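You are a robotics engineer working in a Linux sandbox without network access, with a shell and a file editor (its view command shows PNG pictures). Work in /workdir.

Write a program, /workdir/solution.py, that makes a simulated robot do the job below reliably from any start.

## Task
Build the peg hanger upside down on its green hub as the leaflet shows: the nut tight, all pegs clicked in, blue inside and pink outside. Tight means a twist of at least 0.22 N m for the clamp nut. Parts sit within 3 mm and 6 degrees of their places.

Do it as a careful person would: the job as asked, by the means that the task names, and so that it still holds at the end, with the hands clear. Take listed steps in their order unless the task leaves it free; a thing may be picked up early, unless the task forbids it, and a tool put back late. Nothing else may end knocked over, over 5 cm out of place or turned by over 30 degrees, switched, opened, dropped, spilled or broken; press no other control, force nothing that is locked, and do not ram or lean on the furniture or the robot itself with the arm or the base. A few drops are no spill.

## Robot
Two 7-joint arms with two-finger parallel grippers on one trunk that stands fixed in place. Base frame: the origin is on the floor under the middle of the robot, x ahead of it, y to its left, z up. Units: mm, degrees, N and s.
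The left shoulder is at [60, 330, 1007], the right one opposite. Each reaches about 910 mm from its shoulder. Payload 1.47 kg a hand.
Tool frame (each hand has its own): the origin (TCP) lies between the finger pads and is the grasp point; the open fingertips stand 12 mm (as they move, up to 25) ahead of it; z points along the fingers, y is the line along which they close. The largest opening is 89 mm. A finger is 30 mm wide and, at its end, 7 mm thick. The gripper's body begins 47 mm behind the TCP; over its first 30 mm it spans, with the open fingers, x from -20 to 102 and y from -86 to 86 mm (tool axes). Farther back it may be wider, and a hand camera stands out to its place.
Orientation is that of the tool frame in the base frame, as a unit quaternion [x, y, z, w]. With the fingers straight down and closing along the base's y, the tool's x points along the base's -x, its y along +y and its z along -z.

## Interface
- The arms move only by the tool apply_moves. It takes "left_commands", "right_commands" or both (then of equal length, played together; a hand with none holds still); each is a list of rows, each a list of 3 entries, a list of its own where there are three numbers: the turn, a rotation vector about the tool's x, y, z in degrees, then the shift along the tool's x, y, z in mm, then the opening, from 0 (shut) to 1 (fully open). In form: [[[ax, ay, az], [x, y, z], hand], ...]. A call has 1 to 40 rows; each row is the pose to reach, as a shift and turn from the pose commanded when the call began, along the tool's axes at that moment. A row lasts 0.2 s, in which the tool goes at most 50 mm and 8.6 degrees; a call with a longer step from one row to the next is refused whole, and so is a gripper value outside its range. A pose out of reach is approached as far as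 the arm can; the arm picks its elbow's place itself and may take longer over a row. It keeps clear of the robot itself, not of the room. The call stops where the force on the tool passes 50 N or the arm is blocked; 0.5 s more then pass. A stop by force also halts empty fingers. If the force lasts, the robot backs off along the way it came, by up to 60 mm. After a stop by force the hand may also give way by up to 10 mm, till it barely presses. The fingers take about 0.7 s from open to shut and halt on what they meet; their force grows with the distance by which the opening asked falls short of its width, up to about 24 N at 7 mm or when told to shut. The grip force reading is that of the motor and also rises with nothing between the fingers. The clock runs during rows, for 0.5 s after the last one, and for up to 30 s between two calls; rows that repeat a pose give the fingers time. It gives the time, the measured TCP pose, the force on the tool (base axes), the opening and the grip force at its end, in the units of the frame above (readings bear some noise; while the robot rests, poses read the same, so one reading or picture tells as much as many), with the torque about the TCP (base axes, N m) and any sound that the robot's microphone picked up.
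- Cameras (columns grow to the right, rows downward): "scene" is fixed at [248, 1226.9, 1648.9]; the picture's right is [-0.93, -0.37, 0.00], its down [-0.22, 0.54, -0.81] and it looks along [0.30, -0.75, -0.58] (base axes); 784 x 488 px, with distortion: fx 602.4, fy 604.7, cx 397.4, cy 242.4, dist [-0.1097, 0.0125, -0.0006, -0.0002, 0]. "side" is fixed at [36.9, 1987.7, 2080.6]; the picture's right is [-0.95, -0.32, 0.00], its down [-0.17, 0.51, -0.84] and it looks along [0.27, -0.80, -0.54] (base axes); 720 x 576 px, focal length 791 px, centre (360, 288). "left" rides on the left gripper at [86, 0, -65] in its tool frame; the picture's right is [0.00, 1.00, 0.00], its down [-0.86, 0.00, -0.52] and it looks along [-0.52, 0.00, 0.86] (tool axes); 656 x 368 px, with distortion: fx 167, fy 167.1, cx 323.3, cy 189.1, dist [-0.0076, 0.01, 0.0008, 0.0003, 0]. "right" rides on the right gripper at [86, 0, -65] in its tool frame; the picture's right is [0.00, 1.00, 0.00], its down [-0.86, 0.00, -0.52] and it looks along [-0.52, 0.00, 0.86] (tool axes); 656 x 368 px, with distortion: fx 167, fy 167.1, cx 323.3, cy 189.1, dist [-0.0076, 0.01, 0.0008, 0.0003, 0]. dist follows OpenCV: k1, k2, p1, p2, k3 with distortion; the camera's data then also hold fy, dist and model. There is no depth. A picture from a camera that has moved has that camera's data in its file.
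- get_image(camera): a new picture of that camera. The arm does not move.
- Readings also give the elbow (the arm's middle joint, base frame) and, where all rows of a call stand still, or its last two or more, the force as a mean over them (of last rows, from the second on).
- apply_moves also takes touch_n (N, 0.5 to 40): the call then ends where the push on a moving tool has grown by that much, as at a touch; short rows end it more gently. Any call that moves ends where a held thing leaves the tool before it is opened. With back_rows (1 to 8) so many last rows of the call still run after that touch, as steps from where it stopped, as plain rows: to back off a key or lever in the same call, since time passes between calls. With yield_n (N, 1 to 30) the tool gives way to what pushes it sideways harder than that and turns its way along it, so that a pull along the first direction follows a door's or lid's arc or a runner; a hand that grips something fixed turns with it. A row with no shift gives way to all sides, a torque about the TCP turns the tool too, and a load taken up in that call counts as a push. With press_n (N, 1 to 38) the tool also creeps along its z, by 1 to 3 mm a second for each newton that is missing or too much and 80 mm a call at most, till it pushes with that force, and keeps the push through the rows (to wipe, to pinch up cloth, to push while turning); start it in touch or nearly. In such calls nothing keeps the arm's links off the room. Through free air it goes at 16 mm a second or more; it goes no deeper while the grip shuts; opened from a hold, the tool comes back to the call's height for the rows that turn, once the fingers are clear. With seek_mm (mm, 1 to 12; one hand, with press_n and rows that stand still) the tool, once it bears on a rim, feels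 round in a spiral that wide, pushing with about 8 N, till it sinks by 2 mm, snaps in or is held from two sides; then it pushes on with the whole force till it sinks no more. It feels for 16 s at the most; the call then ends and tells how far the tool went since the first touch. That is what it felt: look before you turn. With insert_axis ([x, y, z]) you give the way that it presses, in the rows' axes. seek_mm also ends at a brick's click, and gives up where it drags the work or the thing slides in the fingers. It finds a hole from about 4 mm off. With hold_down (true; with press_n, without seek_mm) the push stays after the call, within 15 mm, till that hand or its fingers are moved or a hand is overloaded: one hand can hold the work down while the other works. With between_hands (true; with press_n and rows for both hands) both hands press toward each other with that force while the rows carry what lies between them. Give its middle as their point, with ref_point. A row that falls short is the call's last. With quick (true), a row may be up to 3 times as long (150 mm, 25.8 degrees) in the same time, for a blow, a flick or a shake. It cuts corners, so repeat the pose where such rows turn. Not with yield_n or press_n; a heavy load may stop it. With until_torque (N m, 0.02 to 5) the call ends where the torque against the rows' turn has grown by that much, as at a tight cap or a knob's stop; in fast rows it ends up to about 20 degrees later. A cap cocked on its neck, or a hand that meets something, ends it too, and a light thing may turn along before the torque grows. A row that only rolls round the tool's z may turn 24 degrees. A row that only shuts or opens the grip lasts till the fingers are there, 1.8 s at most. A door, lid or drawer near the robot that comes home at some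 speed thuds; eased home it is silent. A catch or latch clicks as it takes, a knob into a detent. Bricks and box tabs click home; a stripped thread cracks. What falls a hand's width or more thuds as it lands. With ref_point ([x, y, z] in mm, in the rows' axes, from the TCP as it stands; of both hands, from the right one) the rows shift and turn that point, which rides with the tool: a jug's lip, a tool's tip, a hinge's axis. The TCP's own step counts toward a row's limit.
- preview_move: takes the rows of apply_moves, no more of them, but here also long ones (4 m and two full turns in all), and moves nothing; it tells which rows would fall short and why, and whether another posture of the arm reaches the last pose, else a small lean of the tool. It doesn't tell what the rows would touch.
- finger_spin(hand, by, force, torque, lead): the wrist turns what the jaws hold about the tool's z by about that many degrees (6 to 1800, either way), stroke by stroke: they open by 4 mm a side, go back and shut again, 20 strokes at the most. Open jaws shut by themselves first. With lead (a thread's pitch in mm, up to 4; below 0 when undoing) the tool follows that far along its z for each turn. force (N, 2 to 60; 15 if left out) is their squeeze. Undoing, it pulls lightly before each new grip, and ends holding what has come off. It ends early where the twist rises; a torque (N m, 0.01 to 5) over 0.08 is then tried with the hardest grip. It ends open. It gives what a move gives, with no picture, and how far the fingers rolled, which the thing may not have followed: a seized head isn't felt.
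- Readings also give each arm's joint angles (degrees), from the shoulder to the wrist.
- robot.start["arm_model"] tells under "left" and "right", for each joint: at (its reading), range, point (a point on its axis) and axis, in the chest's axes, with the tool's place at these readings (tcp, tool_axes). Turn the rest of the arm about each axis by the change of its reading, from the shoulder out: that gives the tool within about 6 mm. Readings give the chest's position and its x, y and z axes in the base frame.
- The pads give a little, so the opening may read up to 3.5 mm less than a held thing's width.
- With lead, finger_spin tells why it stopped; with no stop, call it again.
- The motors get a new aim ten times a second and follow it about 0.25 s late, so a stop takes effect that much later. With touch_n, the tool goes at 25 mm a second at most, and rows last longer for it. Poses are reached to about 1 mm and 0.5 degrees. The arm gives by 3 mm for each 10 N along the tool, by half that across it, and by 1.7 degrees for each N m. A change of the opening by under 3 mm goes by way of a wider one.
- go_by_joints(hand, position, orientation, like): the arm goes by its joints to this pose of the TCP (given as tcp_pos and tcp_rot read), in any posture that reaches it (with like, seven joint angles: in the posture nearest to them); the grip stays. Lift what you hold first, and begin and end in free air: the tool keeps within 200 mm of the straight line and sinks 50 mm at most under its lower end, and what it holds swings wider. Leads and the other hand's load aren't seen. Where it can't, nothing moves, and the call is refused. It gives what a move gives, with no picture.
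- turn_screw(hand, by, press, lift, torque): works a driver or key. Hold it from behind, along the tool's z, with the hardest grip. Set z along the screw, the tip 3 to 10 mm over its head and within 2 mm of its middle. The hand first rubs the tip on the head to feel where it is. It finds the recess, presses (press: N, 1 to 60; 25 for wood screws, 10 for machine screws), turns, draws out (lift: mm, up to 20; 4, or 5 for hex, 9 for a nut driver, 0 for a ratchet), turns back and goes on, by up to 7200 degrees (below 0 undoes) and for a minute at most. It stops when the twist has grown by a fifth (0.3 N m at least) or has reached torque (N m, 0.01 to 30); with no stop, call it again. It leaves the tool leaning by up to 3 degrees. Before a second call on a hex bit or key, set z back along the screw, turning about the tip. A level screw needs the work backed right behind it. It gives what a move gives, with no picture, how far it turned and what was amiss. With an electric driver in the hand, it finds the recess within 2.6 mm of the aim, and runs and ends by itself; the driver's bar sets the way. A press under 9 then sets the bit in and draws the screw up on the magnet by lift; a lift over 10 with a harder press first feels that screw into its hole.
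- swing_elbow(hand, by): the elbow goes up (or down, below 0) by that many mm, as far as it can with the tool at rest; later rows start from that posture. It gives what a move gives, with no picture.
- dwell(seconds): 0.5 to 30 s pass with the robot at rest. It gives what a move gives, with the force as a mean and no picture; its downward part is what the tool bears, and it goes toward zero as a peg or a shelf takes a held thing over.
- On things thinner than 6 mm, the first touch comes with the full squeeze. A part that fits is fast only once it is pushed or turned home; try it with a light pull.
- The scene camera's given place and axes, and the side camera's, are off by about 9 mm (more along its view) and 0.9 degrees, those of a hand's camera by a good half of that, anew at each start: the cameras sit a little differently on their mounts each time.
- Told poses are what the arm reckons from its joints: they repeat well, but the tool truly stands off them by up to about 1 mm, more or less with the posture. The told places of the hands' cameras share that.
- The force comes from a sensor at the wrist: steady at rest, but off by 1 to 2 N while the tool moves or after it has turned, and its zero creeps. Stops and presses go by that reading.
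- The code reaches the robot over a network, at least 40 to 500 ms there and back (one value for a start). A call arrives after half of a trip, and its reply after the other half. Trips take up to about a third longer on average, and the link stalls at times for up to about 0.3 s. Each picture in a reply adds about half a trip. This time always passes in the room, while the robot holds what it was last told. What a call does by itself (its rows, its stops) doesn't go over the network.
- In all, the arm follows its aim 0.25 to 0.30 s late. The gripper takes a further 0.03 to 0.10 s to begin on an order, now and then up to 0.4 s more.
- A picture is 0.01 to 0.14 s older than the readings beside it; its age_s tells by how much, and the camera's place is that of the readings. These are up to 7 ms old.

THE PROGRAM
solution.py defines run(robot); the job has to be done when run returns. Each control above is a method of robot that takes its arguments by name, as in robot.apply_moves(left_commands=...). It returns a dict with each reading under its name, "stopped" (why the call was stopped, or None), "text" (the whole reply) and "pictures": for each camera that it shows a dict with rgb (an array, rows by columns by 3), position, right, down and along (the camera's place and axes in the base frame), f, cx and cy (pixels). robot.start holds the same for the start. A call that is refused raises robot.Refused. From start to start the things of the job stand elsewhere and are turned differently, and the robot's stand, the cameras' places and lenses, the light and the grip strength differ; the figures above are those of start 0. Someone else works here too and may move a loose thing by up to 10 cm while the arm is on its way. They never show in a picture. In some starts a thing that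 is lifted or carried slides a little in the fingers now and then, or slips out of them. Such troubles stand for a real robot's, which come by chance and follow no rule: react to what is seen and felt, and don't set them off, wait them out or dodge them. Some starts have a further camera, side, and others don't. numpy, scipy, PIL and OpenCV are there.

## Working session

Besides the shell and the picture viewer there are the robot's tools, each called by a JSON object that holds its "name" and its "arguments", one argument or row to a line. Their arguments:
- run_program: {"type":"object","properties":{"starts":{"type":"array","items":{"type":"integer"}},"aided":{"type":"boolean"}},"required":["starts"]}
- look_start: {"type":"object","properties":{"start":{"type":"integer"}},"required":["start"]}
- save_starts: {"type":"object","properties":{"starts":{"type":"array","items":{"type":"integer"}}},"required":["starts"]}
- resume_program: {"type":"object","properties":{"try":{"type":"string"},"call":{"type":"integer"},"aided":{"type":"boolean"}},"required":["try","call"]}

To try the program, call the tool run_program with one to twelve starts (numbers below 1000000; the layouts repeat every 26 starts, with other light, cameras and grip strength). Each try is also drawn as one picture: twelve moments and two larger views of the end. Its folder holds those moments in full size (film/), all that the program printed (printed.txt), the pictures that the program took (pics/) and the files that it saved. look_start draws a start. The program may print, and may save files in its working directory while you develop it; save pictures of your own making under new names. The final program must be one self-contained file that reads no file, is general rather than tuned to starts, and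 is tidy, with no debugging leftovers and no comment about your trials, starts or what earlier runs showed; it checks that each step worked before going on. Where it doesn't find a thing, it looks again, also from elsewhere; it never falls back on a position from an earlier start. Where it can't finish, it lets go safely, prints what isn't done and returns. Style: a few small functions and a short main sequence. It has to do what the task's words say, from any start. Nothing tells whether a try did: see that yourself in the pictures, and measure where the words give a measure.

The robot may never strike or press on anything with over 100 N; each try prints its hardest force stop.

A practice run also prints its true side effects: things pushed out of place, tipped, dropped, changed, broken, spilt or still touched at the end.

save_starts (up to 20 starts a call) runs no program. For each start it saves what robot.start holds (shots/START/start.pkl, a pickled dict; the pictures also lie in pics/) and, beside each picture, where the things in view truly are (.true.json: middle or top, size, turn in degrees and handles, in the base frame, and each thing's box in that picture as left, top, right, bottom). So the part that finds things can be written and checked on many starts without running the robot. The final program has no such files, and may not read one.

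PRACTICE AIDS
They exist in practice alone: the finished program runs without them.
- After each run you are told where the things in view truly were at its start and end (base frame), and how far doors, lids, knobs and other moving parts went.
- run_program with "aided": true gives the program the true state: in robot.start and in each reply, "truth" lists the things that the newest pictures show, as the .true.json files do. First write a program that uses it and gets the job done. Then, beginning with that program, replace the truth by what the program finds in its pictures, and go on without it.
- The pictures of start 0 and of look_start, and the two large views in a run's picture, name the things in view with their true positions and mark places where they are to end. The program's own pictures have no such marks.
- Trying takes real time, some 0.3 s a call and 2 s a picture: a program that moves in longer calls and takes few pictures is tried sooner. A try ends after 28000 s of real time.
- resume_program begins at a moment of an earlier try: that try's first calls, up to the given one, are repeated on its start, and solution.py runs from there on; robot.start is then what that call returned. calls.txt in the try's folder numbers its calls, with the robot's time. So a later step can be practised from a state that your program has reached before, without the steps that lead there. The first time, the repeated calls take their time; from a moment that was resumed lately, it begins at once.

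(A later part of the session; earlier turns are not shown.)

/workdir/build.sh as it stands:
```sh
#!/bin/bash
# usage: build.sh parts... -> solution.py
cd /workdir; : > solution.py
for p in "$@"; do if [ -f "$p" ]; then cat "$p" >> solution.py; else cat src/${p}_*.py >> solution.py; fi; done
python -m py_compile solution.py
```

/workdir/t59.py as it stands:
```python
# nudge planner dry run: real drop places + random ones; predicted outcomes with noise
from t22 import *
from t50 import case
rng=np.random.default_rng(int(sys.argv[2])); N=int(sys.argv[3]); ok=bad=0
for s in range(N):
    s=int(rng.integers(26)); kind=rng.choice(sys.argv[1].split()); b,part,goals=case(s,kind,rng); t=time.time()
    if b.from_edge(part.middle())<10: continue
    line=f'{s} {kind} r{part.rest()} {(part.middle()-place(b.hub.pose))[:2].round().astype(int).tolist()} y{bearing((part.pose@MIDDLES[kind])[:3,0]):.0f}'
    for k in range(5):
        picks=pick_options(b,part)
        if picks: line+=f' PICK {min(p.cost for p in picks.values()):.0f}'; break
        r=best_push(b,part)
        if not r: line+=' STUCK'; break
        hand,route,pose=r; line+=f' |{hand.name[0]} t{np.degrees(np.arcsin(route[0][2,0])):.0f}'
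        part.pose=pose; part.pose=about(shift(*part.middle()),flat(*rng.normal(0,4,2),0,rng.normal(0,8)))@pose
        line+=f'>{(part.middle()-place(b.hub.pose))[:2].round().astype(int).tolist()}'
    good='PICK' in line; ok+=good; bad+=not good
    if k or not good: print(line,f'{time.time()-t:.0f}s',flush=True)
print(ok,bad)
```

```bash
cd /workdir; export OMP_NUM_THREADS=1; ./build.sh a b c d e e2 f g h tmp/spy.py; cat t50.py | head -40; (nice python t59.py "arm" 1 150 > tmp/mc_arm.txt 2>&1; nice python t59.py "nut" 2 120 > tmp/mc_nut.txt 2>&1;  nice python t59.py "blue pink" 3 150 > tmp/mc_peg.txt 2>&1) > /dev/null 2>&1 &
```

```text
# planner dry run for strays: random lying parts between pick place and goal
from t22 import *
import t22
def case(s,kind,rng):
    b=bench_of(s); hub=b.hub.pose
    arms=[p for p in b.parts if p.kind=='arm']; n=5 if kind!='arm' else rng.integers(5)
    for p,k in list(zip(arms,SPOKES[rng.permutation(5)]))[:n]: p.pose=hub@k@shift(PIN_RADIUS); p.mounted=True
    if kind in SOCKETS:
        p=b.loose('nut')[0]; p.pose=hub@shift(z=12); p.mounted=True
        for c in SOCKETS:
            m=5 if c!=kind and kind=='pink' else rng.integers(5) if c==kind else 0
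            for p,a in list(zip(b.loose(c),arms))[:m]: p.pose=a.pose@shift(SOCKETS[c],0,5); p.mounted=True
    part=b.loose(kind)[-1]; goals=[g for g in goals_of(b,kind) if all(apart(p.pose,g.host.pose@g.offset)>20 for p in b.parts if p.mounted and p.kind==kind)]
    others=b.points(part); tree=KDTree(others); src=part.middle()
    for _ in range(200):
        g=goals[rng.integers(len(goals))]; f=rng.uniform(0,1); c=src*(1-f)+place(g.host.pose@g.offset)*f+rng.normal(0,45,3)
        part.pose=flat(c[0],c[1],720,rng.uniform(0,360))@RESTS[kind][rng.integers(int(kind!='arm'),len(RESTS[kind]))]
        if tree.query(part.points())[0].min()>3: break
    return b,part,goals
if __name__=='__main__':
  rng=np.random.default_rng(int(sys.argv[2]))
  for s in range(int(sys.argv[3])):
    s=s%26; kind=rng.choice(sys.argv[1].split()); b,part,goals=case(s,kind,rng); t=time.time()
    line=f'{s} {kind} rest{part.rest()} {(part.middle()-place(b.hub.pose))[:2].round()} g{len(goals)}'
    for _ in range(3):
        picks=pick_options(b,part); ways=[cheapest(picks,place_options(b,kind,g)) for g in goals]; j=int(np.argmin([w[0] for w in ways])); cost,pick,off=ways[j]
        if pick is None: line+=' NOPICK'; break
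        line+=' '+desc(pick); h=pick.hand; h.held,h.hold,h.grip,h.pose,h.width=part,pick.hold,pick.grip,pick.route[-1],pick.hold.width; rest=part.rest(); part.pose=h.pose@inv(h.grip)
        if off is None:
            p=free_spot(b,h,goals); h.held=None
            if p is None: line+=' NOSPOT'; break
            part.pose=p; line+=f'>{(part.middle()-place(b.hub.pose))[:2].round()}'; continue
        if rest:
            try: k,off=taking_over(b,h,goals[j])
            except Trouble: pass
            if not k: line+=' NOTAKE'; break
            m=k.route[0]@inv(k.grip); line+=f' => {desc(k)[:7]} at {place(k.route[0]).round()} z {k.route[0][:3,2].round(1)} {(m@h.grip)[:3,2].round(1)}'
        break
    print(line,f'{time.time()-t:.0f}s',flush=True)
```

{"name": "run_program", "arguments": {
  "starts": [108,109,114,115,116,118,119,120,122,123,128,129],
  "aided": false
}}

```text
start 108: the program ran to its end; ended at 1220 s after 673 calls; force stops 0; side effects: none; picture: runs/035_start108/film.png
truly, at the start (base frame, mm): hanger arm middle [574.0, 166.0, 727.0], turned -161.0 degrees; hanger arm middle [802.0, 331.0, 727.0], turned -113.0 degrees; hanger arm middle [784.0, 102.0, 727.0], turned 129.0 degrees; hanger arm middle [461.0, 100.0, 727.0], turned -99.0 degrees; hanger arm middle [683.0, 300.0, 727.0], turned -97.0 degrees; swivel peg middle [532.0, -285.0, 767.0], turned 0.0 degrees; swivel peg middle [580.0, -285.0, 767.0], turned 0.0 degrees; swivel peg middle [628.0, -345.0, 767.0], turned 0.0 degrees; swivel peg middle [676.0, -285.0, 767.0], turned 0.0 degrees; swivel peg middle [532.0, -345.0, 767.0], turned 0.0 degrees; swivel peg middle [724.0, -345.0, 767.0], turned 0.0 degrees; swivel peg middle [628.0, -285.0, 767.0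], turned 0.0 degrees; swivel peg middle [724.0, -285.0, 767.0], turned 0.0 degrees; swivel peg middle [676.0, -345.0, 767.0], turned 0.0 degrees; swivel peg middle [580.0, -345.0, 767.0], turned 0.0 degrees; clamp nut middle [519.0, -198.0, 731.0], turned -16.0 degrees
truly, at the end (base frame, mm): hanger arm middle [671.0, -89.0, 801.0], turned -72.0 degrees; hanger arm middle [567.0, 54.0, 801.0], turned 144.0 degrees; hanger arm middle [568.0, -56.0, 801.0], turned -144.0 degrees; hanger arm middle [736.0, 0.0, 801.0], turned 1.0 degrees; hanger arm middle [672.0, 88.0, 801.0], turned 73.0 degrees; swivel peg middle [673.0, 94.0, 840.0], turned -107.0 degrees; swivel peg middle [691.0, 150.0, 840.0], turned 72.0 degrees; swivel peg middle [673.0, -96.0, 840.0], turned -72.0 degrees; swivel peg middle [515.0, 92.0, 840.0], turned 144.0 degrees; swivel peg middle [562.0, 58.0, 840.0], turned 144.0 degrees; swivel peg middle [516.0, -94.0, 840.0], turned 36.0 degrees; swivel peg middle [743.0, 0.0, 840.0], turned -179.0 degrees; swivel peg middle [691.0, -151.0, 840.0], turned -72.0 degrees; swivel peg middle [562.0, -60.0, 840.0], turned 36.0 degrees; swivel peg middle [801.0, 1.0, 840.0], turned 1.0 degrees; clamp nut middle [643.0, 0.0, 817.0], turned -31.0 degrees
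Looking again: a part slipped out of the fingers.
The peg hanger is built.

start 109: the program ran to its end; ended at 2031 s after 933 calls; force stops 0; side effects: none; picture: runs/035_start109/film.png
truly, at the start (base frame, mm): hanger arm middle [386.0, 477.0, 727.0], turned 70.0 degrees; hanger arm middle [447.0, 447.0, 727.0], turned 90.0 degrees; hanger arm middle [434.0, 262.0, 727.0], turned -78.0 degrees; hanger arm middle [675.0, 219.0, 727.0], turned -95.0 degrees; hanger arm middle [533.0, 413.0, 727.0], turned 112.0 degrees; swivel peg middle [432.0, -185.0, 767.0], turned 0.0 degrees; swivel peg middle [480.0, -185.0, 767.0], turned 0.0 degrees; swivel peg middle [528.0, -245.0, 767.0], turned 0.0 degrees; swivel peg middle [576.0, -185.0, 767.0], turned 0.0 degrees; swivel peg middle [432.0, -245.0, 767.0], turned 0.0 degrees; swivel peg middle [624.0, -245.0, 767.0], turned 0.0 degrees; swivel peg middle [528.0, -185.0, 767.0], turned 0.0 degrees; swivel peg middle [624.0, -185.0, 767.0], turned 0.0 degrees; swivel peg middle [576.0, -245.0, 767.0], turned 0.0 degrees; swivel peg middle [480.0, -245.0, 767.0], turned 0.0 degrees; clamp nut middle [473.0, -95.0, 731.0], turned 87.0 degrees
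truly, at the end (base frame, mm): hanger arm middle [468.0, 45.0, 801.0], turned -144.0 degrees; hanger arm middle [468.0, 156.0, 801.0], turned 143.0 degrees; hanger arm middle [572.0, 11.0, 801.0], turned -72.0 degrees; hanger arm middle [573.0, 188.0, 801.0], turned 72.0 degrees; hanger arm middle [637.0, 98.0, 801.0], turned 0.0 degrees; swivel peg middle [574.0, 5.0, 840.0], turned 109.0 degrees; swivel peg middle [593.0, 250.0, 840.0], turned 71.0 degrees; swivel peg middle [462.0, 41.0, 840.0], turned 36.0 degrees; swivel peg middle [592.0, -50.0, 840.0], turned -72.0 degrees; swivel peg middle [643.0, 98.0, 840.0], turned 0.0 degrees; swivel peg middle [416.0, 194.0, 840.0], turned 144.0 degrees; swivel peg middle [575.0, 195.0, 840.0], turned 72.0 degrees; swivel peg middle [416.0, 7.0, 840.0], turned 36.0 degrees; swivel peg middle [463.0, 160.0, 840.0], turned 142.0 degrees; swivel peg middle [701.0, 98.0, 840.0], turned 0.0 degrees; clamp nut middle [543.0, 100.0, 817.0], turned 73.0 degrees
Looking again: a part slipped out of the fingers.
Looking again: the fingers didn't get hold of the pink peg.
The peg hanger is built.

start 114: the program ran to its end; ended at 1255 s after 646 calls; force stops 0; side effects: none; picture: runs/035_start114/film.png
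truly, at the start (base frame, mm): hanger arm middle [753.0, 95.0, 727.0], turned 83.0 degrees; hanger arm middle [548.0, 266.0, 727.0], turned 85.0 degrees; hanger arm middle [706.0, 227.0, 727.0], turned -14.0 degrees; hanger arm middle [459.0, 113.0, 727.0], turned 165.0 degrees; hanger arm middle [596.0, 108.0, 727.0], turned -90.0 degrees; swivel peg middle [482.0, -335.0, 767.0], turned 0.0 degrees; swivel peg middle [530.0, -335.0, 767.0], turned 0.0 degrees; swivel peg middle [578.0, -395.0, 767.0], turned 0.0 degrees; swivel peg middle [626.0, -335.0, 767.0], turned 0.0 degrees; swivel peg middle [482.0, -395.0, 767.0], turned 0.0 degrees; swivel peg middle [674.0, -395.0, 767.0], turned 0.0 degrees; swivel peg middle [578.0, -335.0, 767.0], turned 0.0 degrees; swivel peg middle [674.0, -335.0, 767.0], turned 0.0 degrees; swivel peg middle [626.0, -395.0, 767.0], turned 0.0 degrees; swivel peg middle [530.0, -395.0, 767.0], turned 0.0 degrees; clamp nut middle [419.0, -63.0, 731.0], turned -32.0 degrees
truly, at the end (base frame, mm): hanger arm middle [517.0, 4.0, 801.0], turned 144.0 degrees; hanger arm middle [621.0, 39.0, 801.0], turned 72.0 degrees; hanger arm middle [517.0, -105.0, 801.0], turned -144.0 degrees; hanger arm middle [622.0, -139.0, 801.0], turned -72.0 degrees; hanger arm middle [685.0, -51.0, 801.0], turned 0.0 degrees; swivel peg middle [512.0, 8.0, 840.0], turned 144.0 degrees; swivel peg middle [750.0, -51.0, 840.0], turned -180.0 degrees; swivel peg middle [511.0, -109.0, 840.0], turned 36.0 degrees; swivel peg middle [465.0, 42.0, 840.0], turned 144.0 degrees; swivel peg middle [692.0, -51.0, 840.0], turned -1.0 degrees; swivel peg middle [464.0, -142.0, 840.0], turned -144.0 degrees; swivel peg middle [624.0, -145.0, 840.0], turned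 -72.0 degrees; swivel peg middle [642.0, -200.0, 840.0], turned -71.0 degrees; swivel peg middle [623.0, 45.0, 840.0], turned 72.0 degrees; swivel peg middle [641.0, 100.0, 840.0], turned -107.0 degrees; clamp nut middle [593.0, -50.0, 817.0], turned -51.0 degrees
The peg hanger is built.

start 115: the program ran to its end; ended at 1488 s after 686 calls; force stops 0; side effects: none; picture: runs/035_start115/film.png
truly, at the start (base frame, mm): hanger arm middle [497.0, 388.0, 727.0], turned 91.0 degrees; hanger arm middle [713.0, 118.0, 727.0], turned -166.0 degrees; hanger arm middle [590.0, 267.0, 727.0], turned -13.0 degrees; hanger arm middle [832.0, 352.0, 727.0], turned 91.0 degrees; hanger arm middle [802.0, 235.0, 727.0], turned 174.0 degrees; swivel peg middle [582.0, -285.0, 767.0], turned 0.0 degrees; swivel peg middle [630.0, -285.0, 767.0], turned 0.0 degrees; swivel peg middle [678.0, -345.0, 767.0], turned 0.0 degrees; swivel peg middle [726.0, -285.0, 767.0], turned 0.0 degrees; swivel peg middle [582.0, -345.0, 767.0], turned 0.0 degrees; swivel peg middle [774.0, -345.0, 767.0], turned 0.0 degrees; swivel peg middle [678.0, -285.0, 767.0], turned 0.0 degrees; swivel peg middle [774.0, -285.0, 767.0], turned 0.0 degrees; swivel peg middle [726.0, -345.0, 767.0], turned 0.0 degrees; swivel peg middle [630.0, -345.0, 767.0], turned 0.0 degrees; clamp nut middle [659.0, -468.0, 731.0], turned -142.0 degrees
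truly, at the end (base frame, mm): hanger arm middle [722.0, 89.0, 801.0], turned 73.0 degrees; hanger arm middle [617.0, -55.0, 801.0], turned -143.0 degrees; hanger arm middle [722.0, -88.0, 801.0], turned -72.0 degrees; hanger arm middle [786.0, -1.0, 801.0], turned -1.0 degrees; hanger arm middle [617.0, 56.0, 801.0], turned 144.0 degrees; swivel peg middle [793.0, -1.0, 840.0], turned -1.0 degrees; swivel peg middle [851.0, -1.0, 840.0], turned 2.0 degrees; swivel peg middle [724.0, -95.0, 840.0], turned -73.0 degrees; swivel peg middle [741.0, -150.0, 840.0], turned -72.0 degrees; swivel peg middle [724.0, 96.0, 840.0], turned 71.0 degrees; swivel peg middle [565.0, 94.0, 840.0], turned 144.0 degrees; swivel peg middle [612.0, -58.0, 840.0], turned 36.0 degrees; swivel peg middle [742.0, 151.0, 840.0], turned 72.0 degrees; swivel peg middle [612.0, 59.0, 840.0], turned 143.0 degrees; swivel peg middle [566.0, -93.0, 840.0], turned -143.0 degrees; clamp nut middle [693.0, 0.0, 817.0], turned -159.0 degrees
Looking again: a part slipped out of the fingers.
The peg hanger is built.

start 116: the program ran to its end; ended at 1439 s after 804 calls; force stops 0; side effects: none; picture: runs/035_start116/film.png
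truly, at the start (base frame, mm): hanger arm middle [476.0, 253.0, 727.0], turned 97.0 degrees; hanger arm middle [733.0, 113.0, 727.0], turned 76.0 degrees; hanger arm middle [471.0, 489.0, 727.0], turned -102.0 degrees; hanger arm middle [609.0, 190.0, 727.0], turned -22.0 degrees; hanger arm middle [679.0, 347.0, 727.0], turned -44.0 degrees; swivel peg middle [532.0, -235.0, 767.0], turned 0.0 degrees; swivel peg middle [580.0, -235.0, 767.0], turned 0.0 degrees; swivel peg middle [628.0, -295.0, 767.0], turned 0.0 degrees; swivel peg middle [676.0, -235.0, 767.0], turned 0.0 degrees; swivel peg middle [532.0, -295.0, 767.0], turned 0.0 degrees; swivel peg middle [724.0, -295.0, 767.0], turned 0.0 degrees; swivel peg middle [628.0, -235.0, 767.0], turned 0.0 degrees; swivel peg middle [724.0, -235.0, 767.0], turned 0.0 degrees; swivel peg middle [676.0, -295.0, 767.0], turned 0.0 degrees; swivel peg middle [580.0, -295.0, 767.0], turned 0.0 degrees; clamp nut middle [615.0, -120.0, 731.0], turned 47.0 degrees
truly, at the end (base frame, mm): hanger arm middle [672.0, 140.0, 801.0], turned 72.0 degrees; hanger arm middle [567.0, -4.0, 801.0], turned -144.0 degrees; hanger arm middle [567.0, 105.0, 801.0], turned 145.0 degrees; hanger arm middle [736.0, 50.0, 801.0], turned 0.0 degrees; hanger arm middle [671.0, -38.0, 801.0], turned -72.0 degrees; swivel peg middle [674.0, 146.0, 840.0], turned 72.0 degrees; swivel peg middle [801.0, 51.0, 840.0], turned 1.0 degrees; swivel peg middle [673.0, -44.0, 840.0], turned -71.0 degrees; swivel peg middle [692.0, -99.0, 840.0], turned -70.0 degrees; swivel peg middle [562.0, 109.0, 840.0], turned 146.0 degrees; swivel peg middle [515.0, 142.0, 840.0], turned 144.0 degrees; swivel peg middle [562.0, -8.0, 840.0], turned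 35.0 degrees; swivel peg middle [515.0, -42.0, 840.0], turned 35.0 degrees; swivel peg middle [743.0, 50.0, 840.0], turned -1.0 degrees; swivel peg middle [692.0, 201.0, 840.0], turned -107.0 degrees; clamp nut middle [643.0, 51.0, 817.0], turned 27.0 degrees
Looking again: the fingers didn't get hold of the hanger arm.
Looking again: a hanger arm isn't in its place.
The peg hanger is built.

start 118: the program ran to its end; ended at 1368 s after 729 calls; force stops 0; side effects: none; picture: runs/035_start118/film.png
truly, at the start (base frame, mm): hanger arm middle [504.0, 348.0, 727.0], turned 76.0 degrees; hanger arm middle [800.0, 202.0, 727.0], turned -79.0 degrees; hanger arm middle [603.0, 109.0, 727.0], turned 86.0 degrees; hanger arm middle [618.0, 299.0, 727.0], turned 88.0 degrees; hanger arm middle [703.0, 289.0, 727.0], turned -99.0 degrees; swivel peg middle [532.0, -335.0, 767.0], turned 0.0 degrees; swivel peg middle [580.0, -335.0, 767.0], turned 0.0 degrees; swivel peg middle [628.0, -395.0, 767.0], turned 0.0 degrees; swivel peg middle [676.0, -335.0, 767.0], turned 0.0 degrees; swivel peg middle [532.0, -395.0, 767.0], turned 0.0 degrees; swivel peg middle [724.0, -395.0, 767.0], turned 0.0 degrees; swivel peg middle [628.0, -335.0, 767.0], turned 0.0 degrees; swivel peg middle [724.0, -335.0, 767.0], turned 0.0 degrees; swivel peg middle [676.0, -395.0, 767.0], turned 0.0 degrees; swivel peg middle [580.0, -395.0, 767.0], turned 0.0 degrees; clamp nut middle [525.0, -49.0, 731.0], turned -86.0 degrees
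truly, at the end (base frame, mm): hanger arm middle [568.0, 6.0, 801.0], turned 144.0 degrees; hanger arm middle [736.0, -50.0, 801.0], turned 0.0 degrees; hanger arm middle [672.0, -138.0, 801.0], turned -72.0 degrees; hanger arm middle [568.0, -104.0, 801.0], turned -144.0 degrees; hanger arm middle [672.0, 39.0, 801.0], turned 72.0 degrees; swivel peg middle [743.0, -50.0, 840.0], turned -180.0 degrees; swivel peg middle [692.0, 101.0, 840.0], turned 71.0 degrees; swivel peg middle [562.0, -107.0, 840.0], turned -145.0 degrees; swivel peg middle [516.0, -141.0, 840.0], turned -144.0 degrees; swivel peg middle [562.0, 10.0, 840.0], turned 143.0 degrees; swivel peg middle [692.0, -199.0, 840.0], turned -72.0 degrees; swivel peg middle [674.0, 46.0, 840.0], turned -108.0 degrees; swivel peg middle [515.0, 44.0, 840.0], turned 143.0 degrees; swivel peg middle [674.0, -144.0, 840.0], turned -71.0 degrees; swivel peg middle [801.0, -50.0, 840.0], turned -1.0 degrees; clamp nut middle [643.0, -49.0, 817.0], turned -100.0 degrees
Looking again: the fingers didn't get hold of the hanger arm.
Looking again: the fingers didn't get hold of the pink peg.
The peg hanger is built.

start 119: the program ran to its end; ended at 1242 s after 628 calls; force stops 0; side effects: none; picture: runs/035_start119/film.png
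truly, at the start (base frame, mm): hanger arm middle [466.0, 60.0, 727.0], turned 72.0 degrees; hanger arm middle [582.0, 206.0, 727.0], turned -127.0 degrees; hanger arm middle [793.0, 19.0, 727.0], turned 125.0 degrees; hanger arm middle [672.0, 243.0, 727.0], turned -100.0 degrees; hanger arm middle [765.0, 348.0, 727.0], turned 80.0 degrees; swivel peg middle [532.0, -335.0, 767.0], turned 0.0 degrees; swivel peg middle [580.0, -335.0, 767.0], turned 0.0 degrees; swivel peg middle [628.0, -395.0, 767.0], turned 0.0 degrees; swivel peg middle [676.0, -335.0, 767.0], turned 0.0 degrees; swivel peg middle [532.0, -395.0, 767.0], turned 0.0 degrees; swivel peg middle [724.0, -395.0, 767.0], turned 0.0 degrees; swivel peg middle [628.0, -335.0, 767.0], turned 0.0 degrees; swivel peg middle [724.0, -335.0, 767.0], turned 0.0 degrees; swivel peg middle [676.0, -395.0, 767.0], turned 0.0 degrees; swivel peg middle [580.0, -395.0, 767.0], turned 0.0 degrees; clamp nut middle [616.0, -188.0, 731.0], turned 155.0 degrees
truly, at the end (base frame, mm): hanger arm middle [672.0, -139.0, 801.0], turned -72.0 degrees; hanger arm middle [736.0, -50.0, 801.0], turned 1.0 degrees; hanger arm middle [567.0, -106.0, 801.0], turned -144.0 degrees; hanger arm middle [672.0, 38.0, 801.0], turned 72.0 degrees; hanger arm middle [567.0, 4.0, 801.0], turned 145.0 degrees; swivel peg middle [674.0, 45.0, 840.0], turned -108.0 degrees; swivel peg middle [692.0, 100.0, 840.0], turned 72.0 degrees; swivel peg middle [674.0, -145.0, 840.0], turned -73.0 degrees; swivel peg middle [692.0, -201.0, 840.0], turned -72.0 degrees; swivel peg middle [562.0, -110.0, 840.0], turned -144.0 degrees; swivel peg middle [514.0, 41.0, 840.0], turned 145.0 degrees; swivel peg middle [742.0, -50.0, 840.0],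 turned -180.0 degrees; swivel peg middle [515.0, -144.0, 840.0], turned -144.0 degrees; swivel peg middle [562.0, 8.0, 840.0], turned 144.0 degrees; swivel peg middle [800.0, -49.0, 840.0], turned -179.0 degrees; clamp nut middle [643.0, -50.0, 817.0], turned 139.0 degrees
The peg hanger is built.

start 120: the program ran to its end; ended at 1136 s after 578 calls; force stops 0; side effects: none; picture: runs/035_start120/film.png
truly, at the start (base frame, mm): hanger arm middle [523.0, 516.0, 727.0], turned 98.0 degrees; hanger arm middle [541.0, 364.0, 727.0], turned -158.0 degrees; hanger arm middle [665.0, 454.0, 727.0], turned 87.0 degrees; hanger arm middle [742.0, 123.0, 727.0], turned 89.0 degrees; hanger arm middle [774.0, 331.0, 727.0], turned 85.0 degrees; swivel peg middle [532.0, -235.0, 767.0], turned 0.0 degrees; swivel peg middle [580.0, -235.0, 767.0], turned 0.0 degrees; swivel peg middle [628.0, -295.0, 767.0], turned 0.0 degrees; swivel peg middle [676.0, -235.0, 767.0], turned 0.0 degrees; swivel peg middle [532.0, -295.0, 767.0], turned 0.0 degrees; swivel peg middle [724.0, -295.0, 767.0], turned 0.0 degrees; swivel peg middle [628.0, -235.0, 767.0], turned 0.0 degrees; swivel peg middle [724.0, -235.0, 767.0], turned 0.0 degrees; swivel peg middle [676.0, -295.0, 767.0], turned 0.0 degrees; swivel peg middle [580.0, -295.0, 767.0], turned 0.0 degrees; clamp nut middle [564.0, 181.0, 731.0], turned 57.0 degrees
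truly, at the end (base frame, mm): hanger arm middle [736.0, 50.0, 801.0], turned 0.0 degrees; hanger arm middle [672.0, -38.0, 801.0], turned -72.0 degrees; hanger arm middle [567.0, 105.0, 801.0], turned 144.0 degrees; hanger arm middle [567.0, -5.0, 801.0], turned -144.0 degrees; hanger arm middle [672.0, 140.0, 801.0], turned 72.0 degrees; swivel peg middle [674.0, 146.0, 840.0], turned 73.0 degrees; swivel peg middle [801.0, 51.0, 840.0], turned 0.0 degrees; swivel peg middle [674.0, -44.0, 840.0], turned -73.0 degrees; swivel peg middle [692.0, -99.0, 840.0], turned -72.0 degrees; swivel peg middle [743.0, 50.0, 840.0], turned 0.0 degrees; swivel peg middle [514.0, 143.0, 840.0], turned 144.0 degrees; swivel peg middle [562.0, -9.0, 840.0], turned 36.0 degrees; swivel peg middle [515.0, -43.0, 840.0], turned 36.0 degrees; swivel peg middle [562.0, 109.0, 840.0], turned 144.0 degrees; swivel peg middle [691.0, 201.0, 840.0], turned 71.0 degrees; clamp nut middle [643.0, 50.0, 817.0], turned 9.0 degrees
The peg hanger is built.

start 122: the program ran to its end; ended at 1071 s after 590 calls; force stops 0; side effects: none; picture: runs/035_start122/film.png
truly, at the start (base frame, mm): hanger arm middle [504.0, 353.0, 727.0], turned -155.0 degrees; hanger arm middle [481.0, 533.0, 727.0], turned -101.0 degrees; hanger arm middle [626.0, 484.0, 727.0], turned 73.0 degrees; hanger arm middle [720.0, 301.0, 727.0], turned 97.0 degrees; hanger arm middle [755.0, 532.0, 727.0], turned -106.0 degrees; swivel peg middle [482.0, -135.0, 767.0], turned 0.0 degrees; swivel peg middle [530.0, -135.0, 767.0], turned 0.0 degrees; swivel peg middle [578.0, -195.0, 767.0], turned 0.0 degrees; swivel peg middle [626.0, -135.0, 767.0], turned 0.0 degrees; swivel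 peg middle [482.0, -195.0, 767.0], turned 0.0 degrees; swivel peg middle [674.0, -195.0, 767.0], turned 0.0 degrees; swivel peg middle [578.0, -135.0, 767.0], turned 0.0 degrees; swivel peg middle [674.0, -135.0, 767.0], turned 0.0 degrees; swivel peg middle [626.0, -195.0, 767.0], turned 0.0 degrees; swivel peg middle [530.0, -195.0, 767.0], turned 0.0 degrees; clamp nut middle [408.0, -157.0, 731.0], turned -88.0 degrees
truly, at the end (base frame, mm): hanger arm middle [517.0, 95.0, 801.0], turned -144.0 degrees; hanger arm middle [622.0, 61.0, 801.0], turned -72.0 degrees; hanger arm middle [686.0, 150.0, 801.0], turned 1.0 degrees; hanger arm middle [622.0, 239.0, 801.0], turned 72.0 degrees; hanger arm middle [517.0, 204.0, 801.0], turned 145.0 degrees; swivel peg middle [624.0, 245.0, 840.0], turned 72.0 degrees; swivel peg middle [750.0, 151.0, 840.0], turned -179.0 degrees; swivel peg middle [512.0, 91.0, 840.0], turned 35.0 degrees; swivel peg middle [642.0, 0.0, 840.0], turned -71.0 degrees; swivel peg middle [692.0, 150.0, 840.0], turned 1.0 degrees; swivel peg middle [464.0, 242.0, 840.0], turned 145.0 degrees; swivel peg middle [624.0, 55.0, 840.0], turned -72.0 degrees; swivel peg middle [465.0, 57.0, 840.0], turned 35.0 degrees; swivel peg middle [512.0, 208.0, 840.0], turned 144.0 degrees; swivel peg middle [641.0, 300.0, 840.0], turned 72.0 degrees; clamp nut middle [593.0, 150.0, 817.0], turned -100.0 degrees
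The peg hanger is built.

start 123: the program ran to its end; ended at 1180 s after 671 calls; force stops 0; side effects: none; picture: runs/035_start123/film.png
truly, at the start (base frame, mm): hanger arm middle [384.0, -26.0, 727.0], turned 79.0 degrees; hanger arm middle [490.0, 175.0, 727.0], turned -121.0 degrees; hanger arm middle [413.0, 283.0, 727.0], turned -91.0 degrees; hanger arm middle [666.0, 140.0, 727.0], turned 86.0 degrees; hanger arm middle [669.0, 394.0, 727.0], turned -132.0 degrees; swivel peg middle [432.0, -285.0, 767.0], turned 0.0 degrees; swivel peg middle [480.0, -285.0, 767.0], turned 0.0 degrees; swivel peg middle [528.0, -345.0, 767.0], turned 0.0 degrees; swivel peg middle [576.0, -285.0, 767.0], turned 0.0 degrees; swivel peg middle [432.0, -345.0, 767.0], turned 0.0 degrees; swivel peg middle [624.0, -345.0, 767.0], turned 0.0 degrees; swivel peg middle [528.0, -285.0, 767.0], turned 0.0 degrees; swivel peg middle [624.0, -285.0, 767.0], turned 0.0 degrees; swivel peg middle [576.0, -345.0, 767.0], turned 0.0 degrees; swivel peg middle [480.0, -345.0, 767.0], turned 0.0 degrees; clamp nut middle [750.0, -63.0, 731.0], turned -15.0 degrees
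truly, at the end (base frame, mm): hanger arm middle [468.0, -55.0, 801.0], turned -144.0 degrees; hanger arm middle [468.0, 55.0, 801.0], turned 145.0 degrees; hanger arm middle [573.0, -88.0, 801.0], turned -71.0 degrees; hanger arm middle [573.0, 89.0, 801.0], turned 72.0 degrees; hanger arm middle [637.0, 0.0, 801.0], turned 0.0 degrees; swivel peg middle [575.0, -94.0, 840.0], turned -72.0 degrees; swivel peg middle [702.0, -1.0, 840.0], turned 180.0 degrees; swivel peg middle [644.0, 0.0, 840.0], turned -1.0 degrees; swivel peg middle [593.0, -149.0, 840.0], turned -70.0 degrees; swivel peg middle [463.0, 59.0, 840.0], turned 145.0 degrees; swivel peg middle [415.0, 92.0, 840.0], turned 145.0 degrees; swivel peg middle [463.0, -59.0, 840.0], turned 36.0 degrees; swivel peg middle [416.0, -93.0, 840.0], turned 36.0 degrees; swivel peg middle [575.0, 95.0, 840.0], turned 72.0 degrees; swivel peg middle [593.0, 150.0, 840.0], turned -109.0 degrees; clamp nut middle [543.0, 0.0, 817.0], turned -84.0 degrees
The peg hanger is built.

start 128: the program ran to its end; ended at 1085 s after 588 calls; force stops 0; side effects: none; picture: runs/035_start128/film.png
truly, at the start (base frame, mm): hanger arm middle [478.0, 399.0, 727.0], turned -85.0 degrees; hanger arm middle [587.0, 206.0, 727.0], turned -71.0 degrees; hanger arm middle [587.0, 397.0, 727.0], turned -110.0 degrees; hanger arm middle [662.0, 322.0, 727.0], turned 89.0 degrees; hanger arm middle [706.0, 293.0, 727.0], turned -87.0 degrees; swivel peg middle [532.0, -285.0, 767.0], turned 0.0 degrees; swivel peg middle [580.0, -285.0, 767.0], turned 0.0 degrees; swivel peg middle [628.0, -345.0, 767.0], turned 0.0 degrees; swivel peg middle [676.0, -285.0, 767.0], turned 0.0 degrees; swivel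 peg middle [532.0, -345.0, 767.0], turned 0.0 degrees; swivel peg middle [724.0, -345.0, 767.0], turned 0.0 degrees; swivel peg middle [628.0, -285.0, 767.0], turned 0.0 degrees; swivel peg middle [724.0, -285.0, 767.0], turned 0.0 degrees; swivel peg middle [676.0, -345.0, 767.0], turned 0.0 degrees; swivel peg middle [580.0, -345.0, 767.0], turned 0.0 degrees; clamp nut middle [605.0, -477.0, 731.0], turned 50.0 degrees
truly, at the end (base frame, mm): hanger arm middle [567.0, -54.0, 801.0], turned -144.0 degrees; hanger arm middle [736.0, 1.0, 801.0], turned 0.0 degrees; hanger arm middle [671.0, -89.0, 801.0], turned -72.0 degrees; hanger arm middle [567.0, 55.0, 801.0], turned 145.0 degrees; hanger arm middle [672.0, 89.0, 801.0], turned 72.0 degrees; swivel peg middle [674.0, 95.0, 840.0], turned -108.0 degrees; swivel peg middle [692.0, 151.0, 840.0], turned 72.0 degrees; swivel peg middle [561.0, -57.0, 840.0], turned 35.0 degrees; swivel peg middle [692.0, -150.0, 840.0], turned -72.0 degrees; swivel peg middle [743.0, 1.0, 840.0], turned -179.0 degrees; swivel peg middle [515.0, 93.0, 840.0], turned 144.0 degrees; swivel peg middle [673.0, -95.0, 840.0], turned -72.0 degrees; swivel peg middle [514.0, -91.0, 840.0], turned 36.0 degrees; swivel peg middle [562.0, 59.0, 840.0], turned 144.0 degrees; swivel peg middle [801.0, 2.0, 840.0], turned 0.0 degrees; clamp nut middle [643.0, 1.0, 817.0], turned 39.0 degrees
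The peg hanger is built.

start 129: the program ran to its end; ended at 1156 s after 602 calls; force stops 0; side effects: none; picture: runs/035_start129/film.png
truly, at the start (base frame, mm): hanger arm middle [527.0, 87.0, 727.0], turned -101.0 degrees; hanger arm middle [657.0, 118.0, 727.0], turned -11.0 degrees; hanger arm middle [771.0, 138.0, 727.0], turned -88.0 degrees; hanger arm middle [663.0, 336.0, 727.0], turned 126.0 degrees; hanger arm middle [560.0, 321.0, 727.0], turned 80.0 degrees; swivel peg middle [582.0, -285.0, 767.0], turned 0.0 degrees; swivel peg middle [630.0, -285.0, 767.0], turned 0.0 degrees; swivel peg middle [678.0, -345.0, 767.0], turned 0.0 degrees; swivel peg middle [726.0, -285.0, 767.0], turned 0.0 degrees; swivel peg middle [582.0, -345.0, 767.0], turned 0.0 degrees; swivel peg middle [774.0, -345.0, 767.0], turned 0.0 degrees; swivel peg middle [678.0, -285.0, 767.0], turned 0.0 degrees; swivel peg middle [774.0, -285.0, 767.0], turned 0.0 degrees; swivel peg middle [726.0, -345.0, 767.0], turned 0.0 degrees; swivel peg middle [630.0, -345.0, 767.0], turned 0.0 degrees; clamp nut middle [610.0, -188.0, 731.0], turned 70.0 degrees
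truly, at the end (base frame, mm): hanger arm middle [722.0, -88.0, 801.0], turned -72.0 degrees; hanger arm middle [787.0, 0.0, 801.0], turned 0.0 degrees; hanger arm middle [618.0, -54.0, 801.0], turned -144.0 degrees; hanger arm middle [722.0, 89.0, 801.0], turned 72.0 degrees; hanger arm middle [618.0, 56.0, 801.0], turned 144.0 degrees; swivel peg middle [794.0, 0.0, 840.0], turned 0.0 degrees; swivel peg middle [852.0, 0.0, 840.0], turned 1.0 degrees; swivel peg middle [724.0, -94.0, 840.0], turned -72.0 degrees; swivel peg middle [566.0, 94.0, 840.0], turned 144.0 degrees; swivel peg middle [724.0, 95.0, 840.0], turned 72.0 degrees; swivel peg middle [742.0, 151.0, 840.0], turned 74.0 degrees; swivel peg middle [612.0, -58.0, 840.0], turned 36.0 degrees; swivel peg middle [742.0, -150.0, 840.0], turned -71.0 degrees; swivel peg middle [613.0, 60.0, 840.0], turned 144.0 degrees; swivel peg middle [566.0, -92.0, 840.0], turned -143.0 degrees; clamp nut middle [693.0, 1.0, 817.0], turned 54.0 degrees
The peg hanger is built.
```

```bash
cd /workdir; cp solution.py old/sol_035.py; cat tmp/mc_arm.txt | tail -30; tail -20 tmp/mc_nut.txt; tail -20 tmp/mc_peg.txt; pgrep -af t59; for s in 116 118 109; do echo == $s; grep -n -B9 -A2 "TROUBLE" runs/035_start$s/trace.txt | cut -c1-270; done
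```

```text
24 arm r3 [-34, 5] y-129 STUCK 4s
9 arm r2 [-27, 22] y-134 STUCK 12s
25 arm r1 [-57, 33] y103 |l t55>[-61, 32] |l t63>[-72, 30] STUCK 58s
16 arm r1 [74, -27] y124 |r t15>[83, -25] |r t30>[78, -36] |r t15>[84, -40] |r t15>[89, -39] PICK 8 146s
10 arm r1 [-17, -79] y17 |r t45>[-20, -97] PICK 5 16s
2 arm r3 [-30, 91] y13 |l t63>[-40, 158] PICK 1 14s
5 arm r3 [-14, 91] y179 |l t45>[-28, 135] PICK 0 19s
20 arm r3 [41, 53] y167 STUCK 4s
10 arm r0 [10, 36] y-26 STUCK 7s
10 arm r0 [36, 88] y-63 |r t0>[35, 91] |l t63>[7, 91] PICK 6 29s
15 arm r0 [32, -26] y-168 STUCK 6s
1 arm r0 [53, 53] y120 |l t55>[53, 59] STUCK 13s
18 arm r2 [-15, 71] y146 |l t55>[-5, 111] PICK 5 19s
16 arm r2 [-27, -47] y-31 STUCK 6s
0 arm r2 [29, -24] y52 STUCK 4s
10 arm r1 [3, -58] y-144 |r t45>[0, -65] |r t15>[3, -77] PICK 6 24s
22 arm r0 [-41, 7] y-139 STUCK 5s
20 arm r2 [-23, 24] y-133 STUCK 8s
9 arm r1 [-16, 54] y-30 STUCK 5s
12 arm r0 [-50, 42] y49 |l t55>[-58, 44] PICK 4 28s
5 arm r2 [-46, 31] y-69 |l t63>[-27, 51] |l t45>[-41, 59] PICK 4 37s
11 arm r1 [70, 59] y-111 STUCK 4s
3 arm r0 [-78, 7] y130 |l t63>[-119, -11] PICK 2 24s
1 arm r3 [82, 24] y-107 STUCK 5s
2 arm r3 [-94, 48] y-94 |l t63>[-131, 46] PICK 0 63s
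11 arm r1 [26, 78] y180 |l t55>[45, 77] STUCK 12s
25 arm r2 [-51, 11] y105 |l t55>[-60, 8] |l t63>[-65, 8] |l t63>[-71, 9] STUCK 30s
4 arm r0 [72, 54] y-11 STUCK 6s
16 arm r3 [-52, -7] y42 STUCK 5s
122 26
25 nut r1 [-60, -29] y-47 STUCK 3s
10 nut r1 [62, 53] y-82 STUCK 3s
16 nut r1 [9, 65] y23 STUCK 3s
12 nut r1 [3, -66] y145 STUCK 3s
19 nut r1 [90, -80] y-3 |r t63>[89, -120] PICK 0 5s
9 nut r1 [8, -81] y-173 STUCK 3s
8 nut r1 [-25, -51] y-128 STUCK 4s
9 nut r1 [-29, -110] y42 STUCK 3s
5 nut r1 [4, -70] y-128 STUCK 3s
4 nut r1 [-43, -108] y-139 |r t55>[-65, -115] PICK 11 4s
0 nut r1 [1, -103] y-103 STUCK 3s
23 nut r1 [-65, -13] y160 STUCK 3s
18 nut r1 [-73, -105] y-50 |l t30>[-92, -110] PICK 4 4s
20 nut r1 [13, -57] y-138 STUCK 3s
11 nut r1 [24, -59] y109 STUCK 3s
17 nut r1 [102, -7] y-101 STUCK 3s
6 nut r1 [57, 0] y-116 STUCK 4s
12 nut r1 [-8, -94] y78 STUCK 3s
10 nut r1 [-50, -29] y48 STUCK 3s
60 60
5 blue r2 [87, -2] y113 STUCK 4s
16 blue r2 [35, -48] y-76 STUCK 3s
12 pink r2 [109, -38] y-19 STUCK 3s
19 blue r1 [21, -65] y62 |l t55>[26, -65] STUCK 8s
15 blue r4 [-26, -65] y-50 STUCK 3s
24 pink r3 [73, -140] y105 |r t45>[115, -149] PICK 2 15s
25 pink r3 [75, -80] y-29 STUCK 2s
18 pink r1 [-18, -104] y163 |l t55>[-40, -165] PICK 0 10s
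11 pink r4 [23, -92] y135 STUCK 3s
14 pink r1 [-27, -68] y-23 STUCK 4s
17 blue r1 [73, 3] y-143 STUCK 3s
10 pink r2 [-54, -39] y89 |r t55>[-62, -53] |r t55>[-73, -46] STUCK 13s
21 blue r3 [6, 30] y169 STUCK 4s
18 blue r2 [60, -108] y-62 STUCK 3s
19 pink r1 [3, -71] y94 |l t63>[-13, -77] PICK 15 8s
14 pink r1 [-78, -49] y-76 STUCK 3s
1 blue r1 [10, -68] y58 STUCK 3s
1 blue r1 [-7, 65] y57 STUCK 3s
20 pink r4 [59, -97] y-49 STUCK 3s
105 44
== 116
112-109 169.4 go_by r   [329.5, -520.2, 1057.1] F [-2.4, 3.6, -4.2] w 88.8  
113-110 171.3 go_by l   [605.5, 429.5, 1021.5] F [0.5, -0.1, -1.9] w 88.8  
114-111 173.0 go_by l   [753.3, 201.1, 848.1] F [0.9, 0.1, -1.2] w 88.8  
115-112 174.4 apply l 4r  [754.4, 201.1, 780.6] F [0.4, -0.4, -0.3] w 27.6  
116-113 pic left 26 
117-   # last look arm [-0.17, 0.61, 0.0, 0.0, 0.0, -0.12] [0.8, 0.0, 0.31, 0.25] 0 
118-114 176.6 apply l 7r {'touch_n': 5} [753.5, 201.6, 751.9] F [0.5, 0.3, 0.0] w 27.6  
119-115 177.6 apply l 1r  [753.7, 201.6, 752.1] F [0.6, 0.5, 0.0] w 0.0  
120-116 178.6 apply l 1r  [753.7, 201.6, 752.0] F [0.5, 0.4, 0.2] w 28.0  
121:   # TROUBLE the fingers didn't get hold of the hanger arm
122-117 179.8 apply l 2r  [753.1, 201.3, 812.6] F [0.5, 0.2, -0.1] w 28.0  
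123-118 181.4 go_by l   [731.9, 222.8, 834.9] F [-0.2, 0.7, -0.1] w 28.0  
--
232-215 355.6 go_by l   [477.4, 121.9, 849.9] F [0.5, 0.6, -1.2] w 88.8  
233-216 357.3 go_by l   [519.4, 111.1, 883.0] F [1.0, 0.2, -1.1] w 88.8  
234-217 359.1 go_by l   [599.6, 146.6, 939.0] F [1.1, 0.2, -1.3] w 88.8  
235-218 360.3 apply l 3r  [599.6, 146.7, 894.3] F [1.3, -0.3, -0.8] w 88.8  
236-219 pic left 49 
237-220 362.2 go_by l   [633.0, 47.6, 957.1] F [1.2, -0.3, -0.2] w 88.8  
238-221 364.0 go_by l   [643.6, 79.7, 956.3] F [0.4, -0.3, -0.3] w 88.8  
239-222 pic left 50 
240-   # sits arm 4 [0.87, 2.67, -3.52, 0.0, 0.0, -1.96] [0.34, 0.19, 0.12, 0.31] -0.9 
241:   # TROUBLE a hanger arm isn't in its place
242-223 366.5 go_by l   [677.5, 125.4, 928.8] F [0.6, 0.0, 0.1] w 88.8  
243-224 368.3 go_by l   [641.7, 180.1, 912.9] F [0.3, 0.4, -0.8] w 88.8  
== 118
218-196 327.7 go_by l   [578.0, 357.5, 824.3] F [0.7, 0.2, -0.5] w 88.9  
219-197 329.7 go_by l   [563.8, 376.5, 829.4] F [0.5, 0.0, -0.8] w 88.9  
220-198 331.7 go_by l   [549.3, 393.8, 833.5] F [-0.2, 0.3, -0.5] w 88.9  
221-199 333.2 apply l 4r  [549.5, 394.3, 781.7] F [-0.2, 0.2, 0.0] w 27.7  
222-200 pic left 41 
223-   # last look arm [0.0, -0.13, 0.0, 0.0, 0.0, -0.02] [0.63, 0.05, 0.12] 0 
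224-201 335.6 apply l 7r {'touch_n': 5} [552.4, 395.8, 753.7] F [-0.4, 0.1, -0.1] w 27.7  
225-202 336.9 apply l 1r  [552.6, 395.8, 756.8] F [-0.4, 0.0, 3.8] w 0.0  
226-203 338.1 apply l 1r  [552.7, 395.8, 755.7] F [-0.8, -0.3, 3.1] w 28.1  
227:   # TROUBLE the fingers didn't get hold of the hanger arm
228-204 339.3 apply l 2r  [551.9, 396.3, 784.1] F [0.4, -0.2, -0.1] w 28.1  
229-205 341.2 go_by l   [573.3, 257.5, 841.9] F [0.3, 0.4, -0.5] w 28.1  
--
657-555 1080.2 apply r 2r  [658.6, -106.5, 950.4] F [0.5, 0.9, 1.7] w 88.9  cpu 3.6
658-556 1082.0 go_by r   [622.4, -270.0, 925.6] F [-0.3, 1.0, 1.1] w 88.9  
659-557 1083.7 go_by r   [579.9, -394.0, 950.5] F [-0.6, 1.1, -0.3] w 88.9 ['JOINTS [5.0, -0.0, -5.0, 0.0, 1.0, -0.0, -0.0]'] 
660-558 1085.8 apply r 7r  [579.0, -393.9, 842.3] F [-0.5, 1.0, -0.1] w 25.6  
661-559 pic right 94 
662-   # last look pink [0.21, 0.42, 0.0, 0.0, 0.0, -0.0] [0.34] False 
663-560 1090.0 apply r 16r {'touch_n': 5} [579.4, -394.1, 780.9] F [-0.2, 0.0, 0.1] w 25.6  
664-561 1091.1 apply r 1r  [579.4, -394.1, 780.7] F [-0.2, -0.3, 0.1] w 19.4  
665-562 1092.3 apply r 1r  [579.4, -394.0, 780.7] F [-0.1, -0.3, 0.1] w 29.2  
666:   # TROUBLE the fingers didn't get hold of the pink peg
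667-563 1094.0 apply r 3r  [579.3, -394.2, 855.6] F [0.0, 0.1, 0.0] w 29.2  
668-564 1095.7 go_by r   [567.4, -269.9, 866.8] F [0.3, 0.5, 1.7] w 29.2  
== 109
465-396 961.8 go_by l   [432.5, -185.0, 936.6] F [-0.1, -0.3, -0.1] w 26.0  
466-397 963.8 apply l 5r  [431.4, -184.4, 840.3] F [0.0, 0.0, -0.2] w 26.0  
467-398 pic left 65 
468-   # last look blue [0.1, -0.3, 0.0, 0.0, 0.0, -0.0] [0.92] False 
469-399 968.8 apply l 16r {'touch_n': 5} [433.7, -185.8, 781.4] F [-0.1, -0.3, 0.1] w 26.0  
470-400 970.2 apply l 1r  [433.7, -185.6, 781.7] F [-0.2, 0.4, 0.3] w 12.0  
471-401 973.2 apply l 10r  [431.3, -184.8, 861.4] F [0.3, 0.1, -0.2] w 12.0  
472-402 974.8 apply l 2r  [431.2, -184.8, 891.1] F [0.0, -0.2, -0.3] w 12.0  
473-403 976.0 go_by l   [431.5, -184.8, 891.4] F [0.2, 0.4, 0.0] w 0.0 ['stopped (left hand): the held thing left the tool', 'JOINTS [37.0, 20.0, 2.0, -30.0, -1.0, 10.0, -30.0]'] 
474:   # TROUBLE a part slipped out of the fingers
475-404 977.9 apply l 3r  [431.3, -184.9, 966.0] F [0.0, -0.1, -0.3] w 0.0  
476-405 980.2 go_by l   [514.1, 43.4, 1008.3] F [-0.1, 0.0, 0.4] w 0.0 ['JOINTS [5.0, -0.0, -5.0, 0.0, -0.0, -0.0, 0.0]'] 
--
864-740 1664.8 go_by r   [330.2, -519.6, 1056.9] F [-0.1, -0.1, -0.1] w 88.8  
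865-741 1667.1 go_by l   [590.7, 263.1, 1038.4] F [0.3, -0.1, -0.1] w 26.0  
866-742 1670.0 go_by l   [522.2, -158.0, 884.5] F [0.2, 0.5, 0.1] w 26.0  
867-743 1672.8 apply l 4r  [520.6, -160.8, 834.6] F [0.3, 0.3, 0.1] w 26.0  
868-744 pic left 126 
869-   # last look pink [-0.06, -0.77, 0.0, 0.0, -0.0, -0.0] [0.32] False 
870-745 1677.8 apply l 16r {'touch_n': 5} [499.1, -174.5, 780.2] F [-0.1, 0.0, 0.0] w 26.0  
871-746 1679.2 apply l 1r  [499.5, -174.3, 780.4] F [0.0, -0.2, 0.1] w 19.6  
872-747 1680.7 apply l 1r  [499.5, -174.3, 780.4] F [0.1, -0.1, 0.0] w 29.2  
873:   # TROUBLE the fingers didn't get hold of the pink peg
874-748 1683.4 apply l 5r  [499.7, -173.1, 915.8] F [-0.1, 0.0, 0.1] w 29.2  
875-749 1685.5 go_by l   [581.9, -31.2, 939.0] F [0.0, 0.1, 0.2] w 29.2  
```

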